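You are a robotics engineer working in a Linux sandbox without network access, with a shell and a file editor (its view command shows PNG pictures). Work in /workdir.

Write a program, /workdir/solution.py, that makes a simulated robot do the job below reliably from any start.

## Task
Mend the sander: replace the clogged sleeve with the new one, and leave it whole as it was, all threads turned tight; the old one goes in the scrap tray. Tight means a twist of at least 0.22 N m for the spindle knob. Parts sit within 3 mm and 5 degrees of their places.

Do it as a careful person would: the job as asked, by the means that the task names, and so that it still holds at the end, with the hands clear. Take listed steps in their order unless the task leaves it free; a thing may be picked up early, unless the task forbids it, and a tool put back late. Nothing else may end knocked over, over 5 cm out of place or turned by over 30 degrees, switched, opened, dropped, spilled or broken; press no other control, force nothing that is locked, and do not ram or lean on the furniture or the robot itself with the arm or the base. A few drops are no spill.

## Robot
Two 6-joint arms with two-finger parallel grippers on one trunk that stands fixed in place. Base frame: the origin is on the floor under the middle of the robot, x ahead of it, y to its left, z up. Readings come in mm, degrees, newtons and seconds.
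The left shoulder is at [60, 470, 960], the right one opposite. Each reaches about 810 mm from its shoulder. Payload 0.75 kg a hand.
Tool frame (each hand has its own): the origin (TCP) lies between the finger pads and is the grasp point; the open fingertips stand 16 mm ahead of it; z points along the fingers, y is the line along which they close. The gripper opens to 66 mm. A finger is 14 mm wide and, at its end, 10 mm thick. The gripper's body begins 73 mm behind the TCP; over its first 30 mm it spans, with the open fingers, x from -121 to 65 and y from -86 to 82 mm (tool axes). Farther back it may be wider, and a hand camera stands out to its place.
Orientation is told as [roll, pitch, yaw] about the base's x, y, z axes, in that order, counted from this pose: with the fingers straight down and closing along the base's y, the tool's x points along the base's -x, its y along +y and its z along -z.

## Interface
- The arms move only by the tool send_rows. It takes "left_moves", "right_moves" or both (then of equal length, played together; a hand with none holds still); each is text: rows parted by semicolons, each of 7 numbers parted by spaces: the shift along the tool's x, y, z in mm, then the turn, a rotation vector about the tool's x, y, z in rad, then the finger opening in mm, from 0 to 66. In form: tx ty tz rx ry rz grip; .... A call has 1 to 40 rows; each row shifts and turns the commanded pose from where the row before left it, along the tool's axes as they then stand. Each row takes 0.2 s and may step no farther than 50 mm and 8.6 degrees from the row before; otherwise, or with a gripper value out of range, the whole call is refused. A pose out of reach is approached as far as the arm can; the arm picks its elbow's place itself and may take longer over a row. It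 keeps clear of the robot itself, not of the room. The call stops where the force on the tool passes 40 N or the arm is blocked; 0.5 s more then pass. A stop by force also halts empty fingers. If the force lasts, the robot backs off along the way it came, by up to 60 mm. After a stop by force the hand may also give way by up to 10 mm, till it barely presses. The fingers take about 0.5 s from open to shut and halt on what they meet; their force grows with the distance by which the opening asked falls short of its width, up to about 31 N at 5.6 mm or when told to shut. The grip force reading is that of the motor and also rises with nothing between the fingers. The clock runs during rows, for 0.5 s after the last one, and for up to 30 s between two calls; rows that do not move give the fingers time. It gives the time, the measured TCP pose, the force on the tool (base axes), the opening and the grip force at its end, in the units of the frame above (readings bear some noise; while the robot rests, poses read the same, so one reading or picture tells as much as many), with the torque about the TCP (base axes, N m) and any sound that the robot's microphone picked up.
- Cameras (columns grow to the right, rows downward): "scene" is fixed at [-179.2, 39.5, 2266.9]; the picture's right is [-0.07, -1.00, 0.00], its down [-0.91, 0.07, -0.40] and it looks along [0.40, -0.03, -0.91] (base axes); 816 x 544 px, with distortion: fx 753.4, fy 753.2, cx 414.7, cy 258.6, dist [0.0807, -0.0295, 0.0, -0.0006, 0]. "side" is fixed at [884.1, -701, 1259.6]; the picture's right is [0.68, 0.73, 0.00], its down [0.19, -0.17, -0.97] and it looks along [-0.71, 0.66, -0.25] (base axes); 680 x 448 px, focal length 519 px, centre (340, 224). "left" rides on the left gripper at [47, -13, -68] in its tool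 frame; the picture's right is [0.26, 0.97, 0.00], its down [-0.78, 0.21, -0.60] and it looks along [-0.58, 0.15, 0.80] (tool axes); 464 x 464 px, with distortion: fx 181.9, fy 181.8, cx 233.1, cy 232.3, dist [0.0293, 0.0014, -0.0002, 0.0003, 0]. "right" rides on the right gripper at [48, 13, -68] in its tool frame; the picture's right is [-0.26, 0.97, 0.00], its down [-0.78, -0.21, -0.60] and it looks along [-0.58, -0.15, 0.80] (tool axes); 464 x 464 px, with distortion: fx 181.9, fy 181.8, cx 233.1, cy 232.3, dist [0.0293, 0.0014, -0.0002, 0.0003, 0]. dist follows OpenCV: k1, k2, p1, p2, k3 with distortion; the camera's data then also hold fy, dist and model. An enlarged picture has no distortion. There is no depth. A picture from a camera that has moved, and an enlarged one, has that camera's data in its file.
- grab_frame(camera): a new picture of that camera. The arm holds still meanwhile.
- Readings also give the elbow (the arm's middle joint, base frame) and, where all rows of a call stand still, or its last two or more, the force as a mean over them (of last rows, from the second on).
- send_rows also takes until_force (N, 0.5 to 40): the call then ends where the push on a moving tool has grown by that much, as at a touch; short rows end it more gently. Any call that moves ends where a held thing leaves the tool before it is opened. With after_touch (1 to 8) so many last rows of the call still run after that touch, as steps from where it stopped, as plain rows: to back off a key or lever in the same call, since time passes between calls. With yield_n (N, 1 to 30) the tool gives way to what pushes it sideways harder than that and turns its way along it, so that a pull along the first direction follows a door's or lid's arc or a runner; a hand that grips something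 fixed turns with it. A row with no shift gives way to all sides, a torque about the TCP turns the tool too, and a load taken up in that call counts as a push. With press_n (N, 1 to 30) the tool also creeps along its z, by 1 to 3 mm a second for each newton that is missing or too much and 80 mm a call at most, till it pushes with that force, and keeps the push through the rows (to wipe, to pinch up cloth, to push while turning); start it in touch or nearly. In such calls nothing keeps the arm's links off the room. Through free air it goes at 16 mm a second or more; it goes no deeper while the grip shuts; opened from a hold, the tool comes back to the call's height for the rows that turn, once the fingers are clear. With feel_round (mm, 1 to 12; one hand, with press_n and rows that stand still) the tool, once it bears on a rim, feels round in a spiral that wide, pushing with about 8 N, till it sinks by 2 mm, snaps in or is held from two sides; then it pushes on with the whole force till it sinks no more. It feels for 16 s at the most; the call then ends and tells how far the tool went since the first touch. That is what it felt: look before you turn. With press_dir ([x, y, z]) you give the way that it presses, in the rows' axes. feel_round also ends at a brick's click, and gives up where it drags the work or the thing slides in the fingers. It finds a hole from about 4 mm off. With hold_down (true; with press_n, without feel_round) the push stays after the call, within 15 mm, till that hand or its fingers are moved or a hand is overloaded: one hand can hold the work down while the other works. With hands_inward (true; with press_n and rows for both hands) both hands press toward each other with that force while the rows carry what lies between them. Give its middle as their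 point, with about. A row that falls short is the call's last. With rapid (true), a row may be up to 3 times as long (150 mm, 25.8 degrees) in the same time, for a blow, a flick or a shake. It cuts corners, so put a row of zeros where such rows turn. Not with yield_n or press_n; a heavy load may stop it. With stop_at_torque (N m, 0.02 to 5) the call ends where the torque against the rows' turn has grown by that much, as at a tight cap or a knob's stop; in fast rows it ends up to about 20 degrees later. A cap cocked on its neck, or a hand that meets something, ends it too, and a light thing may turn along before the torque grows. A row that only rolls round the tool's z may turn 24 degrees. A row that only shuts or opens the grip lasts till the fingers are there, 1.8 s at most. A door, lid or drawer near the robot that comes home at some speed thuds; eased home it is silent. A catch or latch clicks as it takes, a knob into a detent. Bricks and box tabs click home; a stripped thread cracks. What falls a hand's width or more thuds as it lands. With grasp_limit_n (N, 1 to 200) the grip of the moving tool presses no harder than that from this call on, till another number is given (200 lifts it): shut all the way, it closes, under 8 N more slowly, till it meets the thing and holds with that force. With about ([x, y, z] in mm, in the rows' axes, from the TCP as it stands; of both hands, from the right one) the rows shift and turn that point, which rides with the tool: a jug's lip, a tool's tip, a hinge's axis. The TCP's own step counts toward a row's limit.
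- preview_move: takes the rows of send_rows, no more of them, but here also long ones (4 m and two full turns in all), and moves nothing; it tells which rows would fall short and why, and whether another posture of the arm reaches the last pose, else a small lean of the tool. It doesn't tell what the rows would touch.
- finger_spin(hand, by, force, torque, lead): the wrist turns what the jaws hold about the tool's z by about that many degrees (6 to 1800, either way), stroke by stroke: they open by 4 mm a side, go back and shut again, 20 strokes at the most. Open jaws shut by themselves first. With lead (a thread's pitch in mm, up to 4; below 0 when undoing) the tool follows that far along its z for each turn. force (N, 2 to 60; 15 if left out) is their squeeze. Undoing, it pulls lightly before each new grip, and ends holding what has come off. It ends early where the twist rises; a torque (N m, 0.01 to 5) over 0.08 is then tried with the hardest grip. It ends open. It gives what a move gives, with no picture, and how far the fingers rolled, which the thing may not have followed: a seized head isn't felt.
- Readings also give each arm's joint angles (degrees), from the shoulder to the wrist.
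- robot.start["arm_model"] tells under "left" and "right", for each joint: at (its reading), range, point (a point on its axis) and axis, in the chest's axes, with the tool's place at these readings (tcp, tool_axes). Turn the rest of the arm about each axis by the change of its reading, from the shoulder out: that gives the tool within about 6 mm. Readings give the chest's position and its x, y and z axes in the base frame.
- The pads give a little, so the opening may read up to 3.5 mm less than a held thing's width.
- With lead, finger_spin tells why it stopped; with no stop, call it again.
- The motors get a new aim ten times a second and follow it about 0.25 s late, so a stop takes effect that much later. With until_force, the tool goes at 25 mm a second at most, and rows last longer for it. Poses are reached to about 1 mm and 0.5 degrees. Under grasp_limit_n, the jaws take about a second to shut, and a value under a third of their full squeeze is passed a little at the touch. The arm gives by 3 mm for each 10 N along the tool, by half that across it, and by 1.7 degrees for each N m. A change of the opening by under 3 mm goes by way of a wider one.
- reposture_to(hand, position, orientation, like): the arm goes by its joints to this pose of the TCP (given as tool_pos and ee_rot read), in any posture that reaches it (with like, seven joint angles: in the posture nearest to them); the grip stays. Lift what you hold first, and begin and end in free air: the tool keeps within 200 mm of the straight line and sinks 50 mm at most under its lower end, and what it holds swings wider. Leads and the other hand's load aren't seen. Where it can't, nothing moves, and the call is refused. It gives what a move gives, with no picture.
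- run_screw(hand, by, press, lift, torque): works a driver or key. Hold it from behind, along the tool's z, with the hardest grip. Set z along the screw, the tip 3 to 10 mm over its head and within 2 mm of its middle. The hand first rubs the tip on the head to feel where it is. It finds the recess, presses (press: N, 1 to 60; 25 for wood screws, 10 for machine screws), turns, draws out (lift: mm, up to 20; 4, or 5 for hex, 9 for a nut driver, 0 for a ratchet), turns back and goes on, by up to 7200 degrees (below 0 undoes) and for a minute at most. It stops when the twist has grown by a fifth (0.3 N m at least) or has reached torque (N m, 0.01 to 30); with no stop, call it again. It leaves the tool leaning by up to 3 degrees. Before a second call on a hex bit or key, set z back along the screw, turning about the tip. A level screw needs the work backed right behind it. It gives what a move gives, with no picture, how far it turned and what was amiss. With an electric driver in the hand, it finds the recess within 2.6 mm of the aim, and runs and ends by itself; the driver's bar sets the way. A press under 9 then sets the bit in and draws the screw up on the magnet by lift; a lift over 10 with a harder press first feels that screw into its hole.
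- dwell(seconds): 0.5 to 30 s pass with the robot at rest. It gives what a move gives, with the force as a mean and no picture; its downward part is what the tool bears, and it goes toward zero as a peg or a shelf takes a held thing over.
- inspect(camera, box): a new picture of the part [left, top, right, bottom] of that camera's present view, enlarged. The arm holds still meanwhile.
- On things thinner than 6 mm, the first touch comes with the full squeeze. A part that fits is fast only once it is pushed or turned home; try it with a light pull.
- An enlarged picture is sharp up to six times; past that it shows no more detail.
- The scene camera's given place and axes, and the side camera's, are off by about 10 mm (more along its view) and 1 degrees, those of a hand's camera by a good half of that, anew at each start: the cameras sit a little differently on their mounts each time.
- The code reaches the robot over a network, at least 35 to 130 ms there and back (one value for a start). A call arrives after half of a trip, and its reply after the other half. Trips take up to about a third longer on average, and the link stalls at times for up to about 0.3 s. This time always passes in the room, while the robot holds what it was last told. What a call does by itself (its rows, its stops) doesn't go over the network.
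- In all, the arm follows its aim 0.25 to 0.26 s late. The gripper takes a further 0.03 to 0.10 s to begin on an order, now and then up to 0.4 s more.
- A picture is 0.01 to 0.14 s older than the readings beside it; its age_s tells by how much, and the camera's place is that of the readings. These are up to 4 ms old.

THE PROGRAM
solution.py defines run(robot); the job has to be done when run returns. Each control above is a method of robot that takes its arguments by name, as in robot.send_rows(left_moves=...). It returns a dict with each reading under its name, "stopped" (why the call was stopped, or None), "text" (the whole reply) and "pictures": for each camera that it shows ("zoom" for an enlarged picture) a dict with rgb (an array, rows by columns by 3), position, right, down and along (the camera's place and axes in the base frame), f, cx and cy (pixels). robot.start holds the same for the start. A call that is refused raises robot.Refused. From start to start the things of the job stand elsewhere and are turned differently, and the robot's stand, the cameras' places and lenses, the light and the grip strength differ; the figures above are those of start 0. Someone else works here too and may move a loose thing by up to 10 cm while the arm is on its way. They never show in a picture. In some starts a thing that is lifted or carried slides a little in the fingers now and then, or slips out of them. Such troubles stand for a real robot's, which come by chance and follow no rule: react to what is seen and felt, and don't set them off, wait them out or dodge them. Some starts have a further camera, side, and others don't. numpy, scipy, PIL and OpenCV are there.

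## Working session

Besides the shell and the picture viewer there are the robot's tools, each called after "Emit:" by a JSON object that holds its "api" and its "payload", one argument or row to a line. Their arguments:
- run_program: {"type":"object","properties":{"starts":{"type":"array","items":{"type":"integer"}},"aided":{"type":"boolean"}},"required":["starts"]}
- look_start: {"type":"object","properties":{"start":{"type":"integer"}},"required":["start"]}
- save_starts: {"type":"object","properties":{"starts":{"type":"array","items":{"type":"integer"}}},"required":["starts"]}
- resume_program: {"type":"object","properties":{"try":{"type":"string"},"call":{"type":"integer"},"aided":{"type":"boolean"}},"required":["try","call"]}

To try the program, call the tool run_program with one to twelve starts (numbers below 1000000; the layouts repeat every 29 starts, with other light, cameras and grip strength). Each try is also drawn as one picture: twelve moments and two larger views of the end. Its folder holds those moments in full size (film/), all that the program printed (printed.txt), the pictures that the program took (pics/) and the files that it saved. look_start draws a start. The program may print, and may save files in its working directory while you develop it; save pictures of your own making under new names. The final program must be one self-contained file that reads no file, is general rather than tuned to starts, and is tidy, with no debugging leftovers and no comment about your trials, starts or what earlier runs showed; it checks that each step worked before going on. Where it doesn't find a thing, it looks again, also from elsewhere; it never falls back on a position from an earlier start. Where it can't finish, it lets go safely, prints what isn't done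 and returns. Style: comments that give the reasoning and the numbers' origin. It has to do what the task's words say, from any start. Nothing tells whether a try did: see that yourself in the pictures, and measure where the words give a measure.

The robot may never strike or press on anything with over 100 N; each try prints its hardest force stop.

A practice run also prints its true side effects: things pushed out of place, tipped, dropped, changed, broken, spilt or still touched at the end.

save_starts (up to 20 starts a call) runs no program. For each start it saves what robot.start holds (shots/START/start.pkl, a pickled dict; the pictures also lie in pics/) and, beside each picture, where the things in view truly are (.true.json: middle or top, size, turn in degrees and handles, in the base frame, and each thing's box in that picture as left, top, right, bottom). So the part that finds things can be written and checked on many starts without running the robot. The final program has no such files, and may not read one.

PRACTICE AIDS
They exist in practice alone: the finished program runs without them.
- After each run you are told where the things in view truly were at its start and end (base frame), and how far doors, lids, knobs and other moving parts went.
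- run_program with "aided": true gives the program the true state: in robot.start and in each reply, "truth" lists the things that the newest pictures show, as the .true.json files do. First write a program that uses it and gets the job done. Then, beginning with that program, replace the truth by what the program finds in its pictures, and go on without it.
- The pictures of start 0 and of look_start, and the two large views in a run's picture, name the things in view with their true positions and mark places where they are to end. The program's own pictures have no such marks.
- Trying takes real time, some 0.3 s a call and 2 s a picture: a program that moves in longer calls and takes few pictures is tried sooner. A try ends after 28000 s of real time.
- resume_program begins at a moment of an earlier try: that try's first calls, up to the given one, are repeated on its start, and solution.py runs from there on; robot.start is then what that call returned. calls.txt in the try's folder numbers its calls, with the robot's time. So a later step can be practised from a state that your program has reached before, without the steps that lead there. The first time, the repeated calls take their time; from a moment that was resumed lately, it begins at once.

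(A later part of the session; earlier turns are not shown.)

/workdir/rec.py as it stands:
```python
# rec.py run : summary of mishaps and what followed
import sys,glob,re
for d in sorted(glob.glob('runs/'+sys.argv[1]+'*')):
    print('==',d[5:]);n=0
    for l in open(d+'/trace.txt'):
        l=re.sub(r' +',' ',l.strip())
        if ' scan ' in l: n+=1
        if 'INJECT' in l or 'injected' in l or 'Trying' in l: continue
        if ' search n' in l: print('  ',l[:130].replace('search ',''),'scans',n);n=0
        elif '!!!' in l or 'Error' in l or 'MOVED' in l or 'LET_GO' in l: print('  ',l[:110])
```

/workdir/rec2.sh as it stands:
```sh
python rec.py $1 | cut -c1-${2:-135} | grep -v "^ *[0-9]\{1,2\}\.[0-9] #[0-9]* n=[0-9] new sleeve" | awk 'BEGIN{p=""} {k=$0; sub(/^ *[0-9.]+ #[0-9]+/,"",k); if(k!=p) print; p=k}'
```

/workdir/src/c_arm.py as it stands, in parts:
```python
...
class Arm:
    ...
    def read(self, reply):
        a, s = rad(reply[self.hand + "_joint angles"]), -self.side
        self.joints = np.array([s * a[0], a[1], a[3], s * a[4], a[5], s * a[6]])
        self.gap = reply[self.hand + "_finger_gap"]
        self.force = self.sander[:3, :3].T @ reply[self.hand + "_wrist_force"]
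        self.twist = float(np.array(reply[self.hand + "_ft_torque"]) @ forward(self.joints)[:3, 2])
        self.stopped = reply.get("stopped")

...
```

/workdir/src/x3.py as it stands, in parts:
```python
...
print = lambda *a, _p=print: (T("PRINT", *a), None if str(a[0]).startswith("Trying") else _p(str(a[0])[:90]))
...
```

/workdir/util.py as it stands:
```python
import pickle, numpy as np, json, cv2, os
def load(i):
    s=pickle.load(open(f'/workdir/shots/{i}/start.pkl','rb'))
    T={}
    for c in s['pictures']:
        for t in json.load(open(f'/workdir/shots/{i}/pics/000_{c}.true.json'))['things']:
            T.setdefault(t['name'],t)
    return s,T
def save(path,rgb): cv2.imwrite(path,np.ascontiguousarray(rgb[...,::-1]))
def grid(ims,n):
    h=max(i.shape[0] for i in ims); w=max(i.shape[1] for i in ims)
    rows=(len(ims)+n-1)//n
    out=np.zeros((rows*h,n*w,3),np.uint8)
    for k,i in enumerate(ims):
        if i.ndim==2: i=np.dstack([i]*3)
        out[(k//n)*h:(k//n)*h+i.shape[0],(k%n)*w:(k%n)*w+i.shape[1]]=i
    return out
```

Emit:
{"api": "run_program", "payload": {
  "starts": [109,112,114,115,116,117,118,119],
  "aided": true
}}

```text
start 109: the program ran to its end; ended at 750 s after 679 calls; force stops 0; side effects: ss worn was dropped, not set down; picture: runs/030_start109/film.png
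truly, at the start (base frame, mm): spindle sander middle [398.0, 112.0, 984.0], turned -87.0 degrees; new sleeve middle [483.0, -44.0, 926.0], turned 99.0 degrees; drum washer middle [398.0, 112.0, 1047.0], turned -87.0 degrees; spacer collar middle [398.0, 112.0, 1059.0], turned -87.0 degrees; spindle knob middle [398.0, 112.0, 1076.0], turned -87.0 degrees; clogged sleeve middle [398.0, 112.0, 1004.0], turned -87.0 degrees; tray top [326.0, -198.0, 892.0], turned -61.0 degrees; scrap tray middle [326.0, -198.0, 903.0], turned -61.0 degrees; hand brush middle [540.0, -700.0, 939.0], turned -85.0 degrees
truly, at the end (base frame, mm): spindle sander middle [402.0, 118.0, 984.0], turned -83.0 degrees; new sleeve middle [403.0, 118.0, 1004.0], turned 107.0 degrees; drum washer middle [403.0, 119.0, 1047.0], turned -79.0 degrees; spacer collar middle [403.0, 118.0, 1059.0], turned -83.0 degrees; spindle knob middle [402.0, 118.0, 1076.0], turned 21.0 degrees; clogged sleeve middle [327.0, -192.0, 930.0], turned -93.0 degrees; tray top [326.0, -198.0, 892.0], turned -61.0 degrees; scrap tray middle [326.0, -198.0, 903.0], turned -61.0 degrees; hand brush middle [540.0, -700.0, 939.0], turned -85.0 degrees
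The sander is mended; its knob took a twist of 0.44 N m.

start 112: the program ran to its end; ended at 947 s after 843 calls; force stops 0; side effects: none; picture: runs/030_start112/film.png
truly, at the start (base frame, mm): spindle sander middle [408.0, 155.0, 984.0], turned -91.0 degrees; new sleeve middle [483.0, -21.0, 926.0], turned 54.0 degrees; drum washer middle [408.0, 155.0, 1047.0], turned -91.0 degrees; spacer collar middle [408.0, 155.0, 1059.0], turned -91.0 degrees; spindle knob middle [408.0, 155.0, 1076.0], turned -91.0 degrees; clogged sleeve middle [408.0, 155.0, 1004.0], turned -91.0 degrees; tray top [344.0, -176.0, 892.0], turned -86.0 degrees; scrap tray middle [344.0, -176.0, 903.0], turned -86.0 degrees; hand brush middle [590.0, -650.0, 939.0], turned -85.0 degrees
truly, at the end (base frame, mm): spindle sander middle [407.0, 155.0, 984.0], turned -91.0 degrees; new sleeve middle [407.0, 156.0, 1004.0], turned 79.0 degrees; drum washer middle [406.0, 156.0, 1047.0], turned -87.0 degrees; spacer collar middle [406.0, 155.0, 1059.0], turned -108.0 degrees; spindle knob middle [407.0, 155.0, 1076.0], turned -10.0 degrees; clogged sleeve middle [347.0, -179.0, 930.0], turned -117.0 degrees; tray top [344.0, -176.0, 892.0], turned -86.0 degrees; scrap tray middle [344.0, -176.0, 903.0], turned -86.0 degrees; hand brush middle [590.0, -650.0, 939.0], turned -85.0 degrees
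The sander is mended; its knob took a twist of 0.42 N m.

start 114: the program ran to its end; ended at 882 s after 764 calls; force stops 0; side effects: ss worn was dropped, not set down; picture: runs/030_start114/film.png
truly, at the start (base frame, mm): spindle sander middle [405.0, 165.0, 984.0], turned -102.0 degrees; new sleeve middle [385.0, -19.0, 926.0], turned -14.0 degrees; drum washer middle [405.0, 165.0, 1047.0], turned -102.0 degrees; spacer collar middle [405.0, 165.0, 1059.0], turned -102.0 degrees; spindle knob middle [405.0, 165.0, 1076.0], turned -102.0 degrees; clogged sleeve middle [405.0, 165.0, 1004.0], turned -102.0 degrees; tray top [498.0, -183.0, 892.0], turned -103.0 degrees; hand brush middle [590.0, -650.0, 939.0], turned -85.0 degrees; scrap tray middle [498.0, -183.0, 903.0], turned -103.0 degrees
truly, at the end (base frame, mm): spindle sander middle [405.0, 165.0, 984.0], turned -102.0 degrees; new sleeve middle [406.0, 165.0, 1004.0], turned 6.0 degrees; drum washer middle [406.0, 165.0, 1047.0], turned -122.0 degrees; spacer collar middle [406.0, 165.0, 1059.0], turned -109.0 degrees; spindle knob middle [405.0, 165.0, 1076.0], turned 5.0 degrees; clogged sleeve middle [493.0, -185.0, 930.0], turned -136.0 degrees; tray top [498.0, -183.0, 892.0], turned -103.0 degrees; hand brush middle [590.0, -650.0, 939.0], turned -85.0 degrees; scrap tray middle [498.0, -183.0, 903.0], turned -103.0 degrees
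The sander is mended; its knob took a twist of 0.46 N m.

start 115: the program ran to its end; ended at 706 s after 435 calls; force stops 0; side effects: none; picture: runs/030_start115/film.png
truly, at the start (base frame, mm): spindle sander middle [377.0, 110.0, 984.0], turned -98.0 degrees; new sleeve middle [414.0, -64.0, 926.0], turned 151.0 degrees; drum washer middle [377.0, 110.0, 1047.0], turned -98.0 degrees; spacer collar middle [377.0, 110.0, 1059.0], turned -98.0 degrees; spindle knob middle [377.0, 110.0, 1076.0], turned -98.0 degrees; clogged sleeve middle [377.0, 110.0, 1004.0], turned -98.0 degrees; tray top [434.0, -268.0, 892.0], turned -82.0 degrees; scrap tray middle [434.0, -268.0, 903.0], turned -82.0 degrees; hand brush middle [590.0, -700.0, 939.0], turned -85.0 degrees
truly, at the end (base frame, mm): spindle sander middle [379.0, 110.0, 984.0], turned -99.0 degrees; new sleeve middle [414.0, -64.0, 926.0], turned 151.0 degrees; drum washer middle [379.0, 110.0, 1048.0], turned -138.0 degrees; spacer collar middle [379.0, 110.0, 1059.0], turned -118.0 degrees; spindle knob middle [519.0, 601.0, 750.0], turned -35.0 degrees; clogged sleeve middle [379.0, 110.0, 1004.0], turned -106.0 degrees; tray top [434.0, -268.0, 892.0], turned -82.0 degrees; scrap tray middle [434.0, -268.0, 903.0], turned -82.0 degrees; hand brush middle [590.0, -700.0, 939.0], turned -85.0 degrees
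Stopped: too many mishaps with the knob. Not done: taking the knob off; taking the collar

start 116: the program ran to its end; ended at 1126 s after 950 calls; force stops 0; side effects: none; picture: runs/030_start116/film.png
truly, at the start (base frame, mm): spindle sander middle [357.0, 145.0, 984.0], turned -98.0 degrees; new sleeve middle [510.0, -16.0, 926.0], turned -87.0 degrees; drum washer middle [357.0, 145.0, 1047.0], turned -98.0 degrees; spacer collar middle [357.0, 145.0, 1059.0], turned -98.0 degrees; spindle knob middle [357.0, 145.0, 1076.0], turned -98.0 degrees; clogged sleeve middle [357.0, 145.0, 1004.0], turned -98.0 degrees; tray top [445.0, -232.0, 892.0], turned -83.0 degrees; scrap tray middle [445.0, -232.0, 903.0], turned -83.0 degrees; hand brush middle [590.0, -650.0, 939.0], turned -85.0 degrees
truly, at the end (base frame, mm): spindle sander middle [355.0, 144.0, 984.0], turned -99.0 degrees; new sleeve middle [356.0, 144.0, 1004.0], turned -55.0 degrees; drum washer middle [356.0, 144.0, 1047.0], turned -99.0 degrees; spacer collar middle [356.0, 144.0, 1059.0], turned -112.0 degrees; spindle knob middle [355.0, 144.0, 1076.0], turned 33.0 degrees; clogged sleeve middle [435.0, -235.0, 930.0], turned -131.0 degrees; tray top [445.0, -232.0, 892.0], turned -83.0 degrees; scrap tray middle [445.0, -232.0, 903.0], turned -83.0 degrees; hand brush middle [590.0, -650.0, 939.0], turned -85.0 degrees
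The sander is mended; its knob took a twist of 0.42 N m.

start 117: the program ran to its end; ended at 746 s after 727 calls; force stops 0; side effects: none; picture: runs/030_start117/film.png
truly, at the start (base frame, mm): spindle sander middle [424.0, 110.0, 984.0], turned -81.0 degrees; new sleeve middle [359.0, -71.0, 926.0], turned 6.0 degrees; drum washer middle [424.0, 110.0, 1047.0], turned -81.0 degrees; spacer collar middle [424.0, 110.0, 1059.0], turned -81.0 degrees; spindle knob middle [424.0, 110.0, 1076.0], turned -81.0 degrees; clogged sleeve middle [424.0, 110.0, 1004.0], turned -81.0 degrees; tray top [357.0, -218.0, 892.0], turned -89.0 degrees; scrap tray middle [357.0, -218.0, 903.0], turned -89.0 degrees; hand brush middle [590.0, -650.0, 939.0], turned -85.0 degrees
truly, at the end (base frame, mm): spindle sander middle [424.0, 110.0, 984.0], turned -81.0 degrees; new sleeve middle [424.0, 110.0, 1004.0], turned -15.0 degrees; drum washer middle [424.0, 110.0, 1047.0], turned -88.0 degrees; spacer collar middle [424.0, 109.0, 1059.0], turned -67.0 degrees; spindle knob middle [424.0, 110.0, 1076.0], turned 39.0 degrees; clogged sleeve middle [362.0, -217.0, 930.0], turned -90.0 degrees; tray top [357.0, -218.0, 892.0], turned -89.0 degrees; scrap tray middle [357.0, -218.0, 903.0], turned -89.0 degrees; hand brush middle [590.0, -650.0, 939.0], turned -85.0 degrees
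The sander is mended; its knob took a twist of 0.45 N m.

start 118: the program ran to its end; ended at 796 s after 728 calls; force stops 0; side effects: none; picture: runs/030_start118/film.png
truly, at the start (base frame, mm): spindle sander middle [419.0, 104.0, 984.0], turned -90.0 degrees; new sleeve middle [447.0, -105.0, 926.0], turned 51.0 degrees; drum washer middle [419.0, 104.0, 1047.0], turned -90.0 degrees; spacer collar middle [419.0, 104.0, 1059.0], turned -90.0 degrees; spindle knob middle [419.0, 104.0, 1076.0], turned -90.0 degrees; clogged sleeve middle [419.0, 104.0, 1004.0], turned -90.0 degrees; tray top [332.0, -250.0, 892.0], turned -116.0 degrees; scrap tray middle [332.0, -250.0, 903.0], turned -116.0 degrees; hand brush middle [540.0, -700.0, 939.0], turned -85.0 degrees
truly, at the end (base frame, mm): spindle sander middle [418.0, 104.0, 984.0], turned -90.0 degrees; new sleeve middle [418.0, 104.0, 1004.0], turned 65.0 degrees; drum washer middle [418.0, 103.0, 1047.0], turned -100.0 degrees; spacer collar middle [419.0, 104.0, 1059.0], turned -115.0 degrees; spindle knob middle [418.0, 104.0, 1076.0], turned 56.0 degrees; clogged sleeve middle [331.0, -253.0, 930.0], turned -120.0 degrees; tray top [332.0, -250.0, 892.0], turned -116.0 degrees; scrap tray middle [332.0, -250.0, 903.0], turned -116.0 degrees; hand brush middle [540.0, -700.0, 939.0], turned -85.0 degrees
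The sander is mended; its knob took a twist of 0.46 N m.

start 119: the program ran to its end; ended at 1059 s after 956 calls; force stops 0; side effects: none; picture: runs/030_start119/film.png
truly, at the start (base frame, mm): spindle sander middle [413.0, 120.0, 984.0], turned -107.0 degrees; new sleeve middle [427.0, -61.0, 926.0], turned 176.0 degrees; drum washer middle [413.0, 120.0, 1047.0], turned -107.0 degrees; spacer collar middle [413.0, 120.0, 1059.0], turned -107.0 degrees; spindle knob middle [413.0, 120.0, 1076.0], turned -107.0 degrees; clogged sleeve middle [413.0, 120.0, 1004.0], turned -107.0 degrees; tray top [460.0, -232.0, 892.0], turned -81.0 degrees; scrap tray middle [460.0, -232.0, 903.0], turned -81.0 degrees
truly, at the end (base frame, mm): spindle sander middle [402.0, 117.0, 984.0], turned -113.0 degrees; new sleeve middle [402.0, 118.0, 1004.0], turned -174.0 degrees; drum washer middle [402.0, 118.0, 1047.0], turned -109.0 degrees; spacer collar middle [402.0, 118.0, 1059.0], turned -118.0 degrees; spindle knob middle [402.0, 117.0, 1076.0], turned 15.0 degrees; clogged sleeve middle [456.0, -233.0, 930.0], turned -141.0 degrees; tray top [460.0, -232.0, 892.0], turned -81.0 degrees; scrap tray middle [460.0, -232.0, 903.0], turned -81.0 degrees
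The sander is mended; its knob took a twist of 0.49 N m.
```

```bash
cd /workdir && ./rec2.sh 030 2>&1 | cut -c1-170 | head -120
```

```text
== 030_start109
   34.8 #25 MOVED spindle sander [2,2,0] 1.0
   151.5 #117 n=4 knob [2.9,77.2,-0.0] y33 l0.2 TRUE[4,77,0] y34 t0 scans 2
   228.6 #188 n=3 washer [-63.6,64.8,-0.5] y0 l0.3 TRUE[-63,65,0] y71 t0 scans 2
   319.9 #269 n=2 clogged sleeve [-81.0,-304.7,-71.9] y0 l1.1 TRUE[-99,-299,-74] y46 t0 scans 1
   569.1 #539 n=4 knob [6.7,75.5,0.5] y35 l0.6 TRUE[8,75,0] y35 t0 scans 2
   650.4 #615 MOVED spindle sander [2,3,0] 2.0
== 030_start112
   141.6 #107 n=4 knob [6.1,72.0,0.2] y44 l0.6 TRUE[7,72,0] y44 t0 scans 2
   496.2 #455 !!! Mishap the left arm was stopped (stopped in row 5 (left hand): the held thing left the tool; th
   500.2 #461 n=3 washer [-61.9,60.7,1.4] y71 l0.4 TRUE[-61,61,0] y58 t0 scans 2
   654.5 #636 n=6 knob [126.0,-256.7,-62.2] y15 l179.7 TRUE[125,-256,-78] y16 t180 scans 4
   735.9 #686 !!! Mishap the knob is not where it should be
   746.0 #695 n=4 knob [-80.4,-69.4,0.6] y15 l1.0 TRUE[-80,-68,0] y16 t0 scans 2
== 030_start114
   152.8 #116 n=4 knob [8.8,73.3,0.4] y12 l0.1 TRUE[10,73,0] y12 t0 scans 2
   237.0 #194 n=3 washer [-96.0,33.3,0.2] y71 l0.1 TRUE[-95,33,0] y35 t0 scans 2
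   408.0 #344 n=37 clogged sleeve [152.9,-326.2,-75.7] y71 l0.1 TRUE[159,-324,-74] y20 t0 scans 31
   667.9 #607 n=2 knob [16.3,-1.4,114.8] y69 l2.4 TRUE[10,70,0] y11 t0 scans 1
   676.2 #612 !!! Mishap the knob is not where it should be
   680.9 #618 n=4 knob [9.3,69.7,-0.1] y11 l0.6 TRUE[10,70,0] y11 t0 scans 2
== 030_start115
   151.6 #123 n=5 knob [18.6,68.5,18.5] y67 l179.6 TRUE[19,68,0] y67 t180 scans 3
   276.2 #206 n=49 knob [17.1,67.6,19.7] y69 l179.5 TRUE[18,67,0] y69 t180 scans 40
   346.8 #255 !!! Mishap the knob is not where it should be
   453.1 #319 n=58 knob [-33.5,14.1,12.0] y40 l42.8 TRUE[72,506,-226] y45 t0 scans 51
   453.1 #319 !!! Mishap neither arm can take the knob
   477.7 #328 n=6 knob [-25.1,23.8,8.5] y67 l36.3 TRUE[72,506,-226] y45 t0 scans 5
   477.7 #328 !!! Mishap neither arm can take the knob
   491.9 #336 n=6 knob [-31.2,21.2,6.3] y9 l41.4 TRUE[72,506,-226] y45 t0 scans 5
   491.9 #336 !!! Mishap neither arm can take the knob
   509.7 #344 n=6 knob [-28.1,21.1,5.5] y12 l42.0 TRUE[72,506,-226] y45 t0 scans 5
   509.7 #344 !!! Mishap neither arm can take the knob
   620.5 #400 n=54 knob [-32.2,16.2,10.0] y34 l44.4 TRUE[72,506,-226] y45 t0 scans 48
   620.5 #400 !!! Mishap neither arm can take the knob
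   642.8 #409 n=7 knob [-25.4,23.6,7.3] y67 l35.8 TRUE[72,506,-226] y45 t0 scans 6
   642.8 #409 !!! Mishap neither arm can take the knob
   662.0 #417 n=6 knob [-30.8,22.4,6.9] y14 l41.1 TRUE[72,506,-226] y45 t0 scans 5
   688.1 #425 MOVED spindle sander [2,0,2] 0.0
   689.1 #428 !!! Mishap the knob is not where it should be
   689.1 #428 !!! Trouble too many mishaps with the knob
   698.0 #430 MOVED spindle sander [-3,0,-4] -1.0
== 030_start116
   14.9 #13 n=11 new sleeve [174.7,-145.9,-77.8] y0 l0.6 TRUE[174,-138,-78] y65 t0 scans 4
   156.6 #133 n=11 knob [56.5,79.2,-55.3] y6 l101.0 TRUE[7,74,0] y36 t0 scans 9
   156.6 #133 !!! Mishap neither arm can take the knob
   270.5 #190 n=55 knob [11.8,74.7,-6.3] y35 l0.3 TRUE[7,74,0] y36 t0 scans 47
   744.3 #663 n=87 collar [-4.3,2.0,88.0] y71 l0.3 TRUE[0,0,86] y46 t0 scans 69
   916.8 #799 n=56 knob [9.1,73.1,-2.7] y34 l0.6 TRUE[6,72,0] y35 t0 scans 49
== 030_start117
   129.4 #105 n=4 knob [6.8,70.8,0.4] y42 l0.6 TRUE[7,70,0] y42 t0 scans 2
   330.9 #310 MOVED new sleeve [-2,-2,0] 1.0
   541.5 #562 n=4 knob [7.4,67.3,-0.4] y41 l0.2 TRUE[8,67,0] y42 t0 scans 2
== 030_start118
   587.1 #569 n=4 knob [7.0,65.9,-0.2] y51 l0.9 TRUE[7,66,0] y51 t0 scans 2
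== 030_start119
   47.6 #39 MOVED spindle sander [-3,-1,0] -2.0
   66.2 #51 MOVED spindle sander [-3,-1,0] -1.0
   568.5 #599 n=5 knob [-3.8,62.1,19.8] y27 l179.5 TRUE[-2,62,0] y27 t180 scans 3
   689.4 #681 n=50 knob [-4.2,60.7,19.6] y35 l179.8 TRUE[-3,60,0] y35 t180 scans 41
   752.2 #724 !!! Mishap the knob is not where it should be
   764.1 #734 n=4 knob [6.0,134.3,-56.6] y63 l179.5 TRUE[7,133,-78] y63 t180 scans 2
   848.4 #788 !!! Mishap the knob is not where it should be
   859.9 #798 n=4 knob [23.6,134.1,-76.8] y38 l1.1 TRUE[24,132,-78] y38 t0 scans 2
   982.5 #905 MOVED spindle sander [-4,-1,0] -3.0
```

```bash
cd /workdir && grep -v "sight True" runs/030_start115/trace.txt | grep "^ *[0-9.]* #" | awk '{n=substr($2,2)+0; if ($1 ~ /#/) n=0; print}' | grep -v " scan " | cut -c1-170 | sed -n '/INJECT/,/#256/p' | head -90
```

```text
146.2 #114    INJECT
148.4 #115    !!! Mishap the left arm was stopped (injected drop)
148.4 #115       move #104 n1 want[-53.4,8.7,76.2,12.7,72.8,-22.6] aim[-53.4,8.3,75.8,12.9,72.7,-23.1] q[-53.4,8.6,76.0,12.5,73.1,-22.5] F[-1,2,-2]
148.4 #115       move #105 n1 want[-53.4,8.7,76.2,12.7,72.8,-22.6] aim[-53.4,8.4,76.0,13.1,72.3,-23.2] q[-53.4,8.6,75.9,12.5,73.2,-22.5] F[-1,2,-1]
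148.4 #115       move #106 n1 want[-53.4,8.7,76.2,12.7,72.8,-22.6] aim[-53.4,8.5,76.3,13.3,71.9,-23.2] q[-53.3,8.6,75.9,12.5,73.1,-22.4] F[-0,0,0]
148.4 #115       move #107 n1 want[-53.4,8.7,76.2,12.7,72.8,-22.6] aim[-53.5,8.7,76.5,13.6,71.5,-23.4] q[-53.3,8.6,76.0,13.3,72.3,-22.5] F[2,-1,1]
148.4 #115       move #108 n1 want[-53.4,8.7,76.2,12.7,72.8,-22.6] aim[-53.6,8.8,76.7,13.0,72.0,-23.4] q[-53.5,8.6,76.0,12.7,73.2,-22.6] F[-2,3,-2]
148.4 #115       move #110 n2 want[-53.5,8.9,73.6,12.6,75.3,-22.5] aim[-53.6,9.0,74.5,12.9,74.0,-23.1] q[-53.6,8.8,73.7,12.6,75.0,-22.6] F[-3,3,-2]
148.4 #115       move #111 n2 want[-53.5,9.3,70.6,12.5,77.8,-22.1] aim[-53.5,9.5,71.4,12.8,76.8,-22.6] q[-53.6,9.1,70.8,12.3,77.9,-22.0] F[-3,3,-3]
148.4 #115       move #114 n1 want[-53.6,9.5,68.7,12.2,79.6,-21.7] aim[-53.5,9.9,69.3,12.7,78.5,-22.3] q[-53.6,9.5,68.6,12.4,79.7,-21.8] F[-3,2,-3]
148.4 #115       move #115 n12 want[-35.0,3.6,76.5,-12.7,81.0,37.4] aim[-44.9,8.6,71.0,0.9,80.3,5.9] q[-45.0,8.2,70.3,0.6,81.5,6.4] F[3,-2,1]
148.4 #115  PRINT Trying again: the left arm was stopped (injected drop)
148.4 #115  RECOVER knob
149.4 #116    grip tip[5.6,32.5,142.3] gap 0.1/21 F[3,-2,1] tw-0.06 q[-45,8,71,0,82,7]
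150.4 #117    rise n=1 tip[3.6,33.9,150.2] gap 0.1/21 F[-2,0,-2] tw-0.03 q[-45,8,69,0,83,7]
151.6 #118    grip tip[3.6,33.9,154.6] gap 66.1/0 F[-2,1,-3] tw0.03 q[-45,8,68,0,84,7]
151.6 #123    search n=5 knob [18.6,68.5,18.5] y67 l179.6 TRUE[19,68,0] y67 t180
151.6 #123  plan left cost 104.2 q[-23,7,112,-60,53,100] local -128 up[-0.28,-0.87,0.41]
151.6 #123  PICK knob left
151.6 #123    plan left cost 104.2 q[-23,7,112,-60,53,100] local -128 up[-0.28,-0.87,0.41]
164.7 #124    settle True n=1 [1.8,3.8,0.6] tip[3.6,36.0,225.3] gap 66.1/0 F[-3,2,-4] tw0.02 q[-45,15,44,0,101,6]
168.6 #126    settle True n=2 [4.7,2.4,0.6] tip[21.6,67.3,227.0] gap 66.1/0 F[4,-1,2] tw0.00 q[-23,2,75,-43,78,63]
173.5 #128    settle True n=2 [1.8,4.0,0.6] tip[17.9,62.9,36.6] gap 66.1/0 F[-4,0,-0] tw-0.01 q[-24,4,108,-55,56,93]
174.5 #129    grip tip[17.5,62.8,36.6] gap 50.2/0 F[-2,0,0] tw-0.01 q[-24,4,108,-55,56,93]
174.5 #131    spot True 0.87/128 d[-0.0,-0.0,0.0][0.0,-0.0,0.0] knob [19.8,68.2,19.8] y66 l179.5 TRUE[19,68,0] y67 t180
174.5 #131    plan left cost 100.7 q[-23,7,111,-60,53,100] local -128 up[-0.28,-0.87,0.41]
174.5 #131    settle True n=0 [4.4,3.8,0.6] tip[17.1,60.8,35.7] gap 50.2/0 F[-2,0,0] tw-0.01 q[-24,4,108,-55,56,93]
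183.5 #133    settle True n=2 [0.3,2.9,0.3] tip[21.1,62.9,20.9] gap 50.2/0 F[2,-1,1] tw0.00 q[-23,6,110,-58,55,96]
183.5 #135    spot True 0.81/121 d[-0.0,0.0,-0.0][-0.0,-0.0,0.0] knob [19.0,68.5,20.1] y66 l178.8 TRUE[19,68,0] y67 t180
186.9 #137    settle True n=2 [1.2,0.9,0.3] tip[20.2,63.9,9.4] gap 50.2/0 F[-0,0,1] tw0.04 q[-22,7,111,-60,54,101]
191.9 #142    settle True n=5 [0.5,0.3,0.3] tip[20.7,62.6,6.5] gap 50.2/0 F[1,-0,-0] tw0.01 q[-23,8,111,-61,54,101]
193.4 #143    grip tip[21.4,62.8,6.4] gap 36.2/28 F[1,1,-0] tw0.01 q[-23,8,111,-61,54,101]
196.3 #146    rise n=3 tip[21.2,63.4,26.1] gap 36.2/28 F[0,-0,-2] tw0.03 q[-22,6,110,-58,55,98]
196.3 #148    check_grasp True 0.84/121 d[-0.0,0.0,0.0][0.0,-0.0,-0.0] knob [20.5,68.9,39.6] y67 l178.5 TRUE[21,70,19] y67 t180
196.3 #148  PUT_DOWN left
196.3 #148    INJECT
199.2 #149    !!! Mishap the left arm was stopped (injected drop)
199.2 #149       move #138 n1 want[-22.7,7.4,111.4,-60.4,53.6,100.8] aim[-23.3,8.3,111.8,-60.3,51.6,100.1] q[-22.5,7.4,111.5,-60.7,53.4,101.2] F[-0,0,2]
199.2 #149       move #139 n1 want[-22.7,7.4,111.4,-60.4,53.6,100.8] aim[-23.6,8.3,111.7,-60.0,51.8,99.7] q[-23.2,7.6,111.6,-60.4,53.3,100.3] F[0,-1,1]
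199.2 #149       move #140 n1 want[-22.7,7.4,111.4,-60.4,53.6,100.8] aim[-23.1,8.1,111.5,-59.9,52.1,100.2] q[-22.8,7.6,111.6,-60.2,53.5,100.6] F[-1,1,-0]
199.2 #149       move #141 n1 want[-22.7,7.4,111.4,-60.4,53.6,100.8] aim[-23.0,7.9,111.2,-60.1,52.2,100.4] q[-22.8,7.6,111.2,-59.9,53.9,100.4] F[-2,1,-1]
199.2 #149       move #142 n1 want[-22.7,7.4,111.4,-60.4,53.6,100.8] aim[-22.9,7.7,111.4,-60.6,51.8,100.8] q[-22.6,7.6,111.2,-60.6,53.9,101.1] F[1,-0,-0]
199.2 #149       move #144 n2 want[-22.6,6.7,110.2,-59.4,54.5,99.1] aim[-22.9,6.9,110.4,-59.4,52.7,98.8] q[-22.5,7.2,110.8,-59.7,54.3,99.4] F[1,-0,-3]
199.2 #149       move #145 n2 want[-22.6,6.4,109.9,-58.9,54.9,98.3] aim[-23.0,6.1,109.5,-58.6,53.2,97.7] q[-22.5,6.3,109.7,-58.6,54.8,97.7] F[1,0,-2]
199.2 #149       move #146 n1 want[-22.6,5.9,109.2,-58.2,55.4,97.0] aim[-23.1,5.7,109.0,-58.2,53.9,97.0] q[-22.5,5.8,109.5,-58.5,55.3,97.5] F[0,-0,-2]
199.2 #149       move #149 n34 want[-17.0,15.0,94.2,-59.8,85.9,-70.0] aim[-22.8,5.7,107.9,-57.8,56.1,88.1] q[-22.2,5.8,108.4,-58.1,57.5,88.6] F[-2,-0,-0]
199.2 #149  PRINT Trying again: the left arm was stopped (injected drop)
199.2 #149  RECOVER knob
200.2 #150    grip tip[20.2,62.4,34.1] gap 0.0/22 F[1,-1,-1] tw0.00 q[-22,6,108,-58,58,89]
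207.0 #156    rise n=6 tip[35.2,67.7,139.9] gap 0.0/22 F[-1,0,-0] tw-0.01 q[-21,3,91,-50,69,70]
208.2 #157    grip tip[35.4,67.9,140.2] gap 66.0/0 F[1,-0,-0] tw-0.00 q[-21,3,90,-49,69,70]
235.7 #169    LONG left 319 [4,3,0] to [-130,342,173]
235.7 #169    settle True n=1 [5.1,0.3,1.7] tip[-125.5,345.1,173.8] gap 66.0/0 F[-0,0,-1] tw0.02 q[1,-19,91,-1,108,2]
235.7 #169    settle True n=0 [5.1,0.3,1.7] tip[-125.5,345.1,173.8] gap 66.0/0 F[-0,0,-1] tw0.02 q[1,-19,91,-1,108,2]
275.4 #201    LONG left 279 [-10,1,9] to [-15,89,150]
276.2 #202    settle True n=2 [4.5,0.4,0.6] tip[-17.7,85.9,149.6] gap 66.0/0 F[-3,2,-3] tw-0.03 q[-42,3,73,3,90,0]
276.2 #202    settle True n=0 [4.5,0.4,0.6] tip[-17.7,85.9,149.6] gap 66.0/0 F[-3,2,-3] tw-0.03 q[-42,3,73,3,90,0]
276.2 #206    search n=49 knob [17.1,67.6,19.7] y69 l179.5 TRUE[18,67,0] y69 t180
276.2 #206  plan left cost 101.0 q[-24,6,114,-61,50,100] local -128 up[-0.28,-0.87,0.41]
276.2 #206  PICK knob left
276.2 #206    plan left cost 101.0 q[-24,6,114,-61,50,100] local -128 up[-0.28,-0.87,0.41]
284.1 #207    settle True n=1 [5.4,1.6,0.5] tip[-11.6,85.1,223.5] gap 66.0/0 F[-3,2,-3] tw0.03 q[-42,11,48,3,107,1]
288.1 #209    settle True n=2 [1.9,2.6,0.6] tip[18.8,64.0,223.2] gap 66.0/0 F[3,-0,2] tw0.04 q[-24,-0,78,-42,76,62]
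292.0 #211    settle True n=2 [1.5,2.1,0.4] tip[17.7,63.4,39.7] gap 66.0/0 F[-1,-0,2] tw0.03 q[-24,3,110,-56,53,93]
293.6 #212    grip tip[17.2,63.7,37.5] gap 50.2/0 F[-2,-1,-0] tw-0.02 q[-24,3,110,-56,53,93]
293.6 #214    spot True 0.84/125 d[-0.0,-0.0,0.0][0.0,-0.0,0.0] knob [18.4,67.1,19.9] y68 l179.5 TRUE[18,67,0] y69 t180
293.6 #214    plan left cost 100.1 q[-24,6,113,-60,51,99] local -128 up[-0.28,-0.87,0.41]
293.6 #214    settle True n=0 [3.5,3.5,0.4] tip[17.1,63.8,35.5] gap 50.2/0 F[-2,-1,-0] tw-0.02 q[-24,3,110,-56,53,93]
302.4 #216    settle True n=2 [0.3,0.7,0.3] tip[19.9,61.3,23.3] gap 50.2/0 F[0,-0,1] tw0.02 q[-24,5,111,-58,53,96]
302.4 #218    spot True 0.81/120 d[-0.0,-0.0,0.0][0.0,-0.0,0.0] knob [17.6,67.0,20.0] y68 l178.9 TRUE[18,67,0] y69 t180
304.6 #219    settle True n=1 [0.8,0.5,0.4] tip[18.5,61.0,9.7] gap 50.2/0 F[0,0,1] tw0.03 q[-24,6,112,-60,51,98]
309.5 #223    settle True n=4 [0.5,0.7,0.4] tip[19.5,61.1,5.5] gap 50.2/0 F[-2,-1,-0] tw0.06 q[-23,7,113,-61,52,101]
310.5 #224    grip tip[20.4,60.9,6.7] gap 36.2/28 F[-0,-0,-1] tw-0.04 q[-23,7,112,-61,52,100]
312.5 #226    rise n=2 tip[19.3,61.0,23.2] gap 36.2/28 F[0,-1,-3] tw-0.00 q[-23,5,111,-59,53,97]
312.5 #228    check_grasp True 0.79/113 d[0.2,-0.3,-0.0][0.3,0.1,1.3] knob [17.9,67.7,36.5] y68 l177.1 TRUE[18,67,17] y69 t180
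312.5 #228  PUT_DOWN left
314.2 #229    settle True n=1 [0.5,0.7,0.2] tip[19.4,61.7,27.5] gap 36.2/28 F[0,0,-2] tw-0.01 q[-23,5,111,-59,53,96]
322.7 #231    settle True n=2 [0.9,2.0,0.4] tip[5.4,66.1,81.1] gap 36.0/28 F[-3,0,-1] tw0.01 q[-18,14,91,-55,85,-75]
327.3 #234    settle True n=3 [0.7,3.9,1.0] tip[4.2,66.9,35.2] gap 36.0/28 F[-1,0,-1] tw-0.01 q[-18,16,97,-56,82,-69]
327.3 #236    check_grasp True 0.82/118 d[-0.2,-0.0,0.1][0.1,-0.1,0.0] knob [7.1,80.8,37.2] y29 l72.7 TRUE[5,71,30] y40 t72
332.6 #240    settle True n=4 [0.9,2.4,0.5] tip[4.2,67.5,26.5] gap 36.0/29 F[-3,1,-1] tw-0.00 q[-16,20,98,-62,84,-62]
340.7 #247    lower n=7 -0.8 at[5.2,70.7,-0.1] tip[4.3,65.6,14.9] gap 36.0/28 F[2,-1,4] tw0.03 q[-17,21,100,-63,83,-60]
341.7 #248    grip tip[3.9,68.5,12.2] gap 51.2/0 F[3,-0,-0] tw-0.02 q[-16,21,100,-62,83,-60]
342.5 #249    settle True n=1 [2.3,3.8,0.9] tip[4.4,67.9,13.1] gap 51.2/0 F[1,0,-1] tw0.02 q[-16,21,100,-63,83,-61]
346.8 #253    rise n=4 tip[5.2,65.5,60.0] gap 51.2/0 F[-1,0,-3] tw0.00 q[-17,17,96,-63,86,-67]
346.8 #255    spot False 0.30/45 d[-2.2,-7.7,18.3][3.4,0.3,1.2] knob [7.4,79.7,14.5] y31 l65.2 TRUE[72,506,-226] y45 t0
346.8 #255    !!! Mishap the knob is not where it should be
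346.8 #255  PRINT Trying again: the knob is not where it should be
346.8 #255  RECOVER knob
357.6 #260    rise n=5 tip[6.7,65.0,148.7] gap 51.2/0 F[1,-0,-2] tw-0.01 q[-17,13,84,-62,93,-82]
```

```bash
cd /workdir && for f in runs/0[12][0-9]*/trace.txt runs/030*/trace.txt; do grep -A12 "Mishap.*held thing left\|has left the fingers" $f | grep RECOVER | sed "s|^|${f:5:14} |"; done | cut -c1-80; ls -d runs/02[2-9]* runs/030* | wc -l; ls -d runs/0[12]* | wc -l
```

```text
022_start4/tra 178.0 #151  RECOVER collar left
022_start6/tra 342.0 #299  RECOVER new sleeve right
025_start18/tr 175.0 #151  RECOVER collar
025_start6/tra 562.5 #516  RECOVER collar
027_start23/tr 644.6 #591  RECOVER collar
028_start104/t 564.2 #587  RECOVER collar
028_start55/tr 495.8 #468  RECOVER washer
030_start112/t 496.2 #455  RECOVER washer
80
86
```

```bash
cd /workdir && sed -n 232,241p src/b_vision.py; python - <<'E'
import re,glob,ast
src=''.join(open(f).read() for f in sorted(glob.glob('/workdir/src/[a-e]_*.py')))
t=ast.parse(src)
names=set()
for n in ast.walk(t):
    if isinstance(n,(ast.FunctionDef,ast.ClassDef)): names.add(n.name)
    if isinstance(n,ast.Name) and isinstance(n.ctx,ast.Store): names.add(n.id)
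    if isinstance(n,ast.Attribute) and isinstance(n.ctx,ast.Store): names.add(n.attr)
    if isinstance(n,ast.arg): names.add(n.arg)
for k in sorted(names):
    if len(re.findall(r'\b'+k+r'\b',src))<2: print('once',k)
print(max(map(len,src.split('\n'))), sum(len(l)>120 for l in src.split('\n')))
E
python -m pyflakes --version; python -m pycodestyle --version; python -m black --version; grep -n "find_edges(\|\.radius\b" src/[b]_*.py | head -20; python - <<'E'
import pickle
s=pickle.load(open('/workdir/shots/0/start.pkl','rb'));print(s['arm_model']['left'])
E
```

```text
        along = self.pixels(apply(placed, edges[:, :3] + 0.1 * edges[:, 3:6])) - at
        along /= norm(along, axis=1, keepdims=True) + 1e-9
        return at, np.c_[along[:, 1], -along[:, 0]]

    def redness(self):
        """How far red stands over green and blue, whatever the brightness."""
        total = self.rgb.sum(2)
        return cv2.GaussianBlur(255 * (1.5 * self.rgb[..., 0] - total / 2) / (total + 30), (0, 0), 0.7)

    def shows(self, colour):
142 23
13:        self.radius = max(solid[0] for solid in solids)
281:    def find_edges(self, at, normals, reach, image=None):
340:        offset, strength = view.find_edges(at, normals, reach)
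377:        scaled = steps * [1, 1, 1, *[shape.radius * 2] * 3]
python3.13: No module named pyflakes
python3.13: No module named pycodestyle
python3.13: No module named black
Traceback (most recent call last):
  File "<stdin>", line 2, in <module>
KeyError: 'arm_model'
```

```bash
cd /workdir && python - <<'E'
import pickle
s=pickle.load(open('/workdir/shots/0/start.pkl','rb'));print(s.keys())
E
grep -rl "arm_model" --include=*.py --include=*.txt . | head; ls; cat smoke.py
```

```text
dict_keys(['stopped', 'text', 'time', 'left_tool_pos', 'left_ee_rot', 'left_wrist_force', 'left_ft_torque', 'left_finger_gap', 'left_grip_force', 'left_joint angles', 'left_elbow', 'right_tool_pos', 'right_ee_rot', 'right_wrist_force', 'right_ft_torque', 'right_finger_gap', 'right_grip_force', 'right_joint angles', 'right_elbow', 'chest position', 'chest axes', 'pictures'])
./runs/003_start0/solution.py
./runs/003_start0/printed.txt
ba.py
build.py
col.py
col2.py
col3.py
col4.py
col5.py
dev.py
ed.py
fing.py
fing2.py
fing3.py
fing4.py
fm.pkl
fstat.py
fv.py
kin.py
loc0.py
pics
poses5.pkl
rec.py
rec2.sh
rob.py
runs
shots
show.py
smoke.py
solution.py
src
src_022
src_027
src_029
src_old
st.py
start0
sv.py
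t1.py
t2.py
t3.py
t4.py
t5.py
t6.py
t7.py
t8.py
t9.py
tt.sh
util.py
v
vis0.py
vis1.py
# runs solution.py against a stub that never moves
import pickle,runpy,os
s=pickle.load(open('/workdir/shots/0/start.pkl','rb'))
class R:
    start=s
    class Refused(Exception): pass
    def grab_frame(self,camera): return dict(pictures={camera:dict(s['pictures'][camera])})
    def inspect(self,camera,box): return dict(pictures={'zoom':dict(s['pictures'][camera])})
    def send_rows(self,**k): return dict(s,stopped=None)
os.makedirs('/tmp/smoke',exist_ok=True);os.chdir('/tmp/smoke');runpy.run_path('/workdir/solution.py')['run'](R())
```

```bash
cd /workdir && grep -n "arm_model" runs/003_start0/printed.txt | cut -c1-1500; head -30 kin.py
```

```text
1:['stopped', 'text', 'time', 'left_tool_pos', 'left_ee_rot', 'left_wrist_force', 'left_ft_torque', 'left_finger_gap', 'left_grip_force', 'left_joint angles', 'left_elbow', 'right_tool_pos', 'right_ee_rot', 'right_wrist_force', 'right_ft_torque', 'right_finger_gap', 'right_grip_force', 'right_joint angles', 'right_elbow', 'chest position', 'chest axes', 'truth', 'pictures', 'arm_model']
from util import *; from vis0 import *
def Ry(a): return ex([0,a,0])
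def Rz(a): return ex([0,0,a])
def fk(q,h='left'):
    q=np.radians(q);s=-1 if h=='left' else 1
    R=Rz(s*q[0])@Ry(q[1]);p=np.array([60,-s*470,960.])+R@[59.55,0,300]
    R=R@Ry(q[3]);p=p+R@[0,0,300];R=R@Rz(s*q[4])@Ry(q[5])@Rz(s*q[6])
    return p+R@[0,0,199.7],R
if __name__=='__main__':
    np.set_printoptions(suppress=True,linewidth=150)
    cpn=np.array([47.55,-12.55,-68.5]);cRn=np.array([[.2559,.9667,0],[-.7758,.2053,-.5967],[-.5768,.1527,.8025]]).T
    D=[]
    for s in (1,4,6,9,13,15):
        L=pickle.load(open(f'runs/005_start{s}/log.pkl','rb'))
        for l in L[:8]:
            p,R=fk(l['q']);v=View(l['pic']);Rc=v.R@cRn.T;pc=v.p-Rc@cpn
            D.append(np.r_[l['p']-p,pc-p,pc-l['p'],np.degrees(rv(l['R']@R.T)),np.degrees(rv(Rc@R.T)),np.degrees(rv(Rc@l['R'].T))])
    D=np.array(D);print(D.mean(0).round(2));print(D.std(0).round(2))
```

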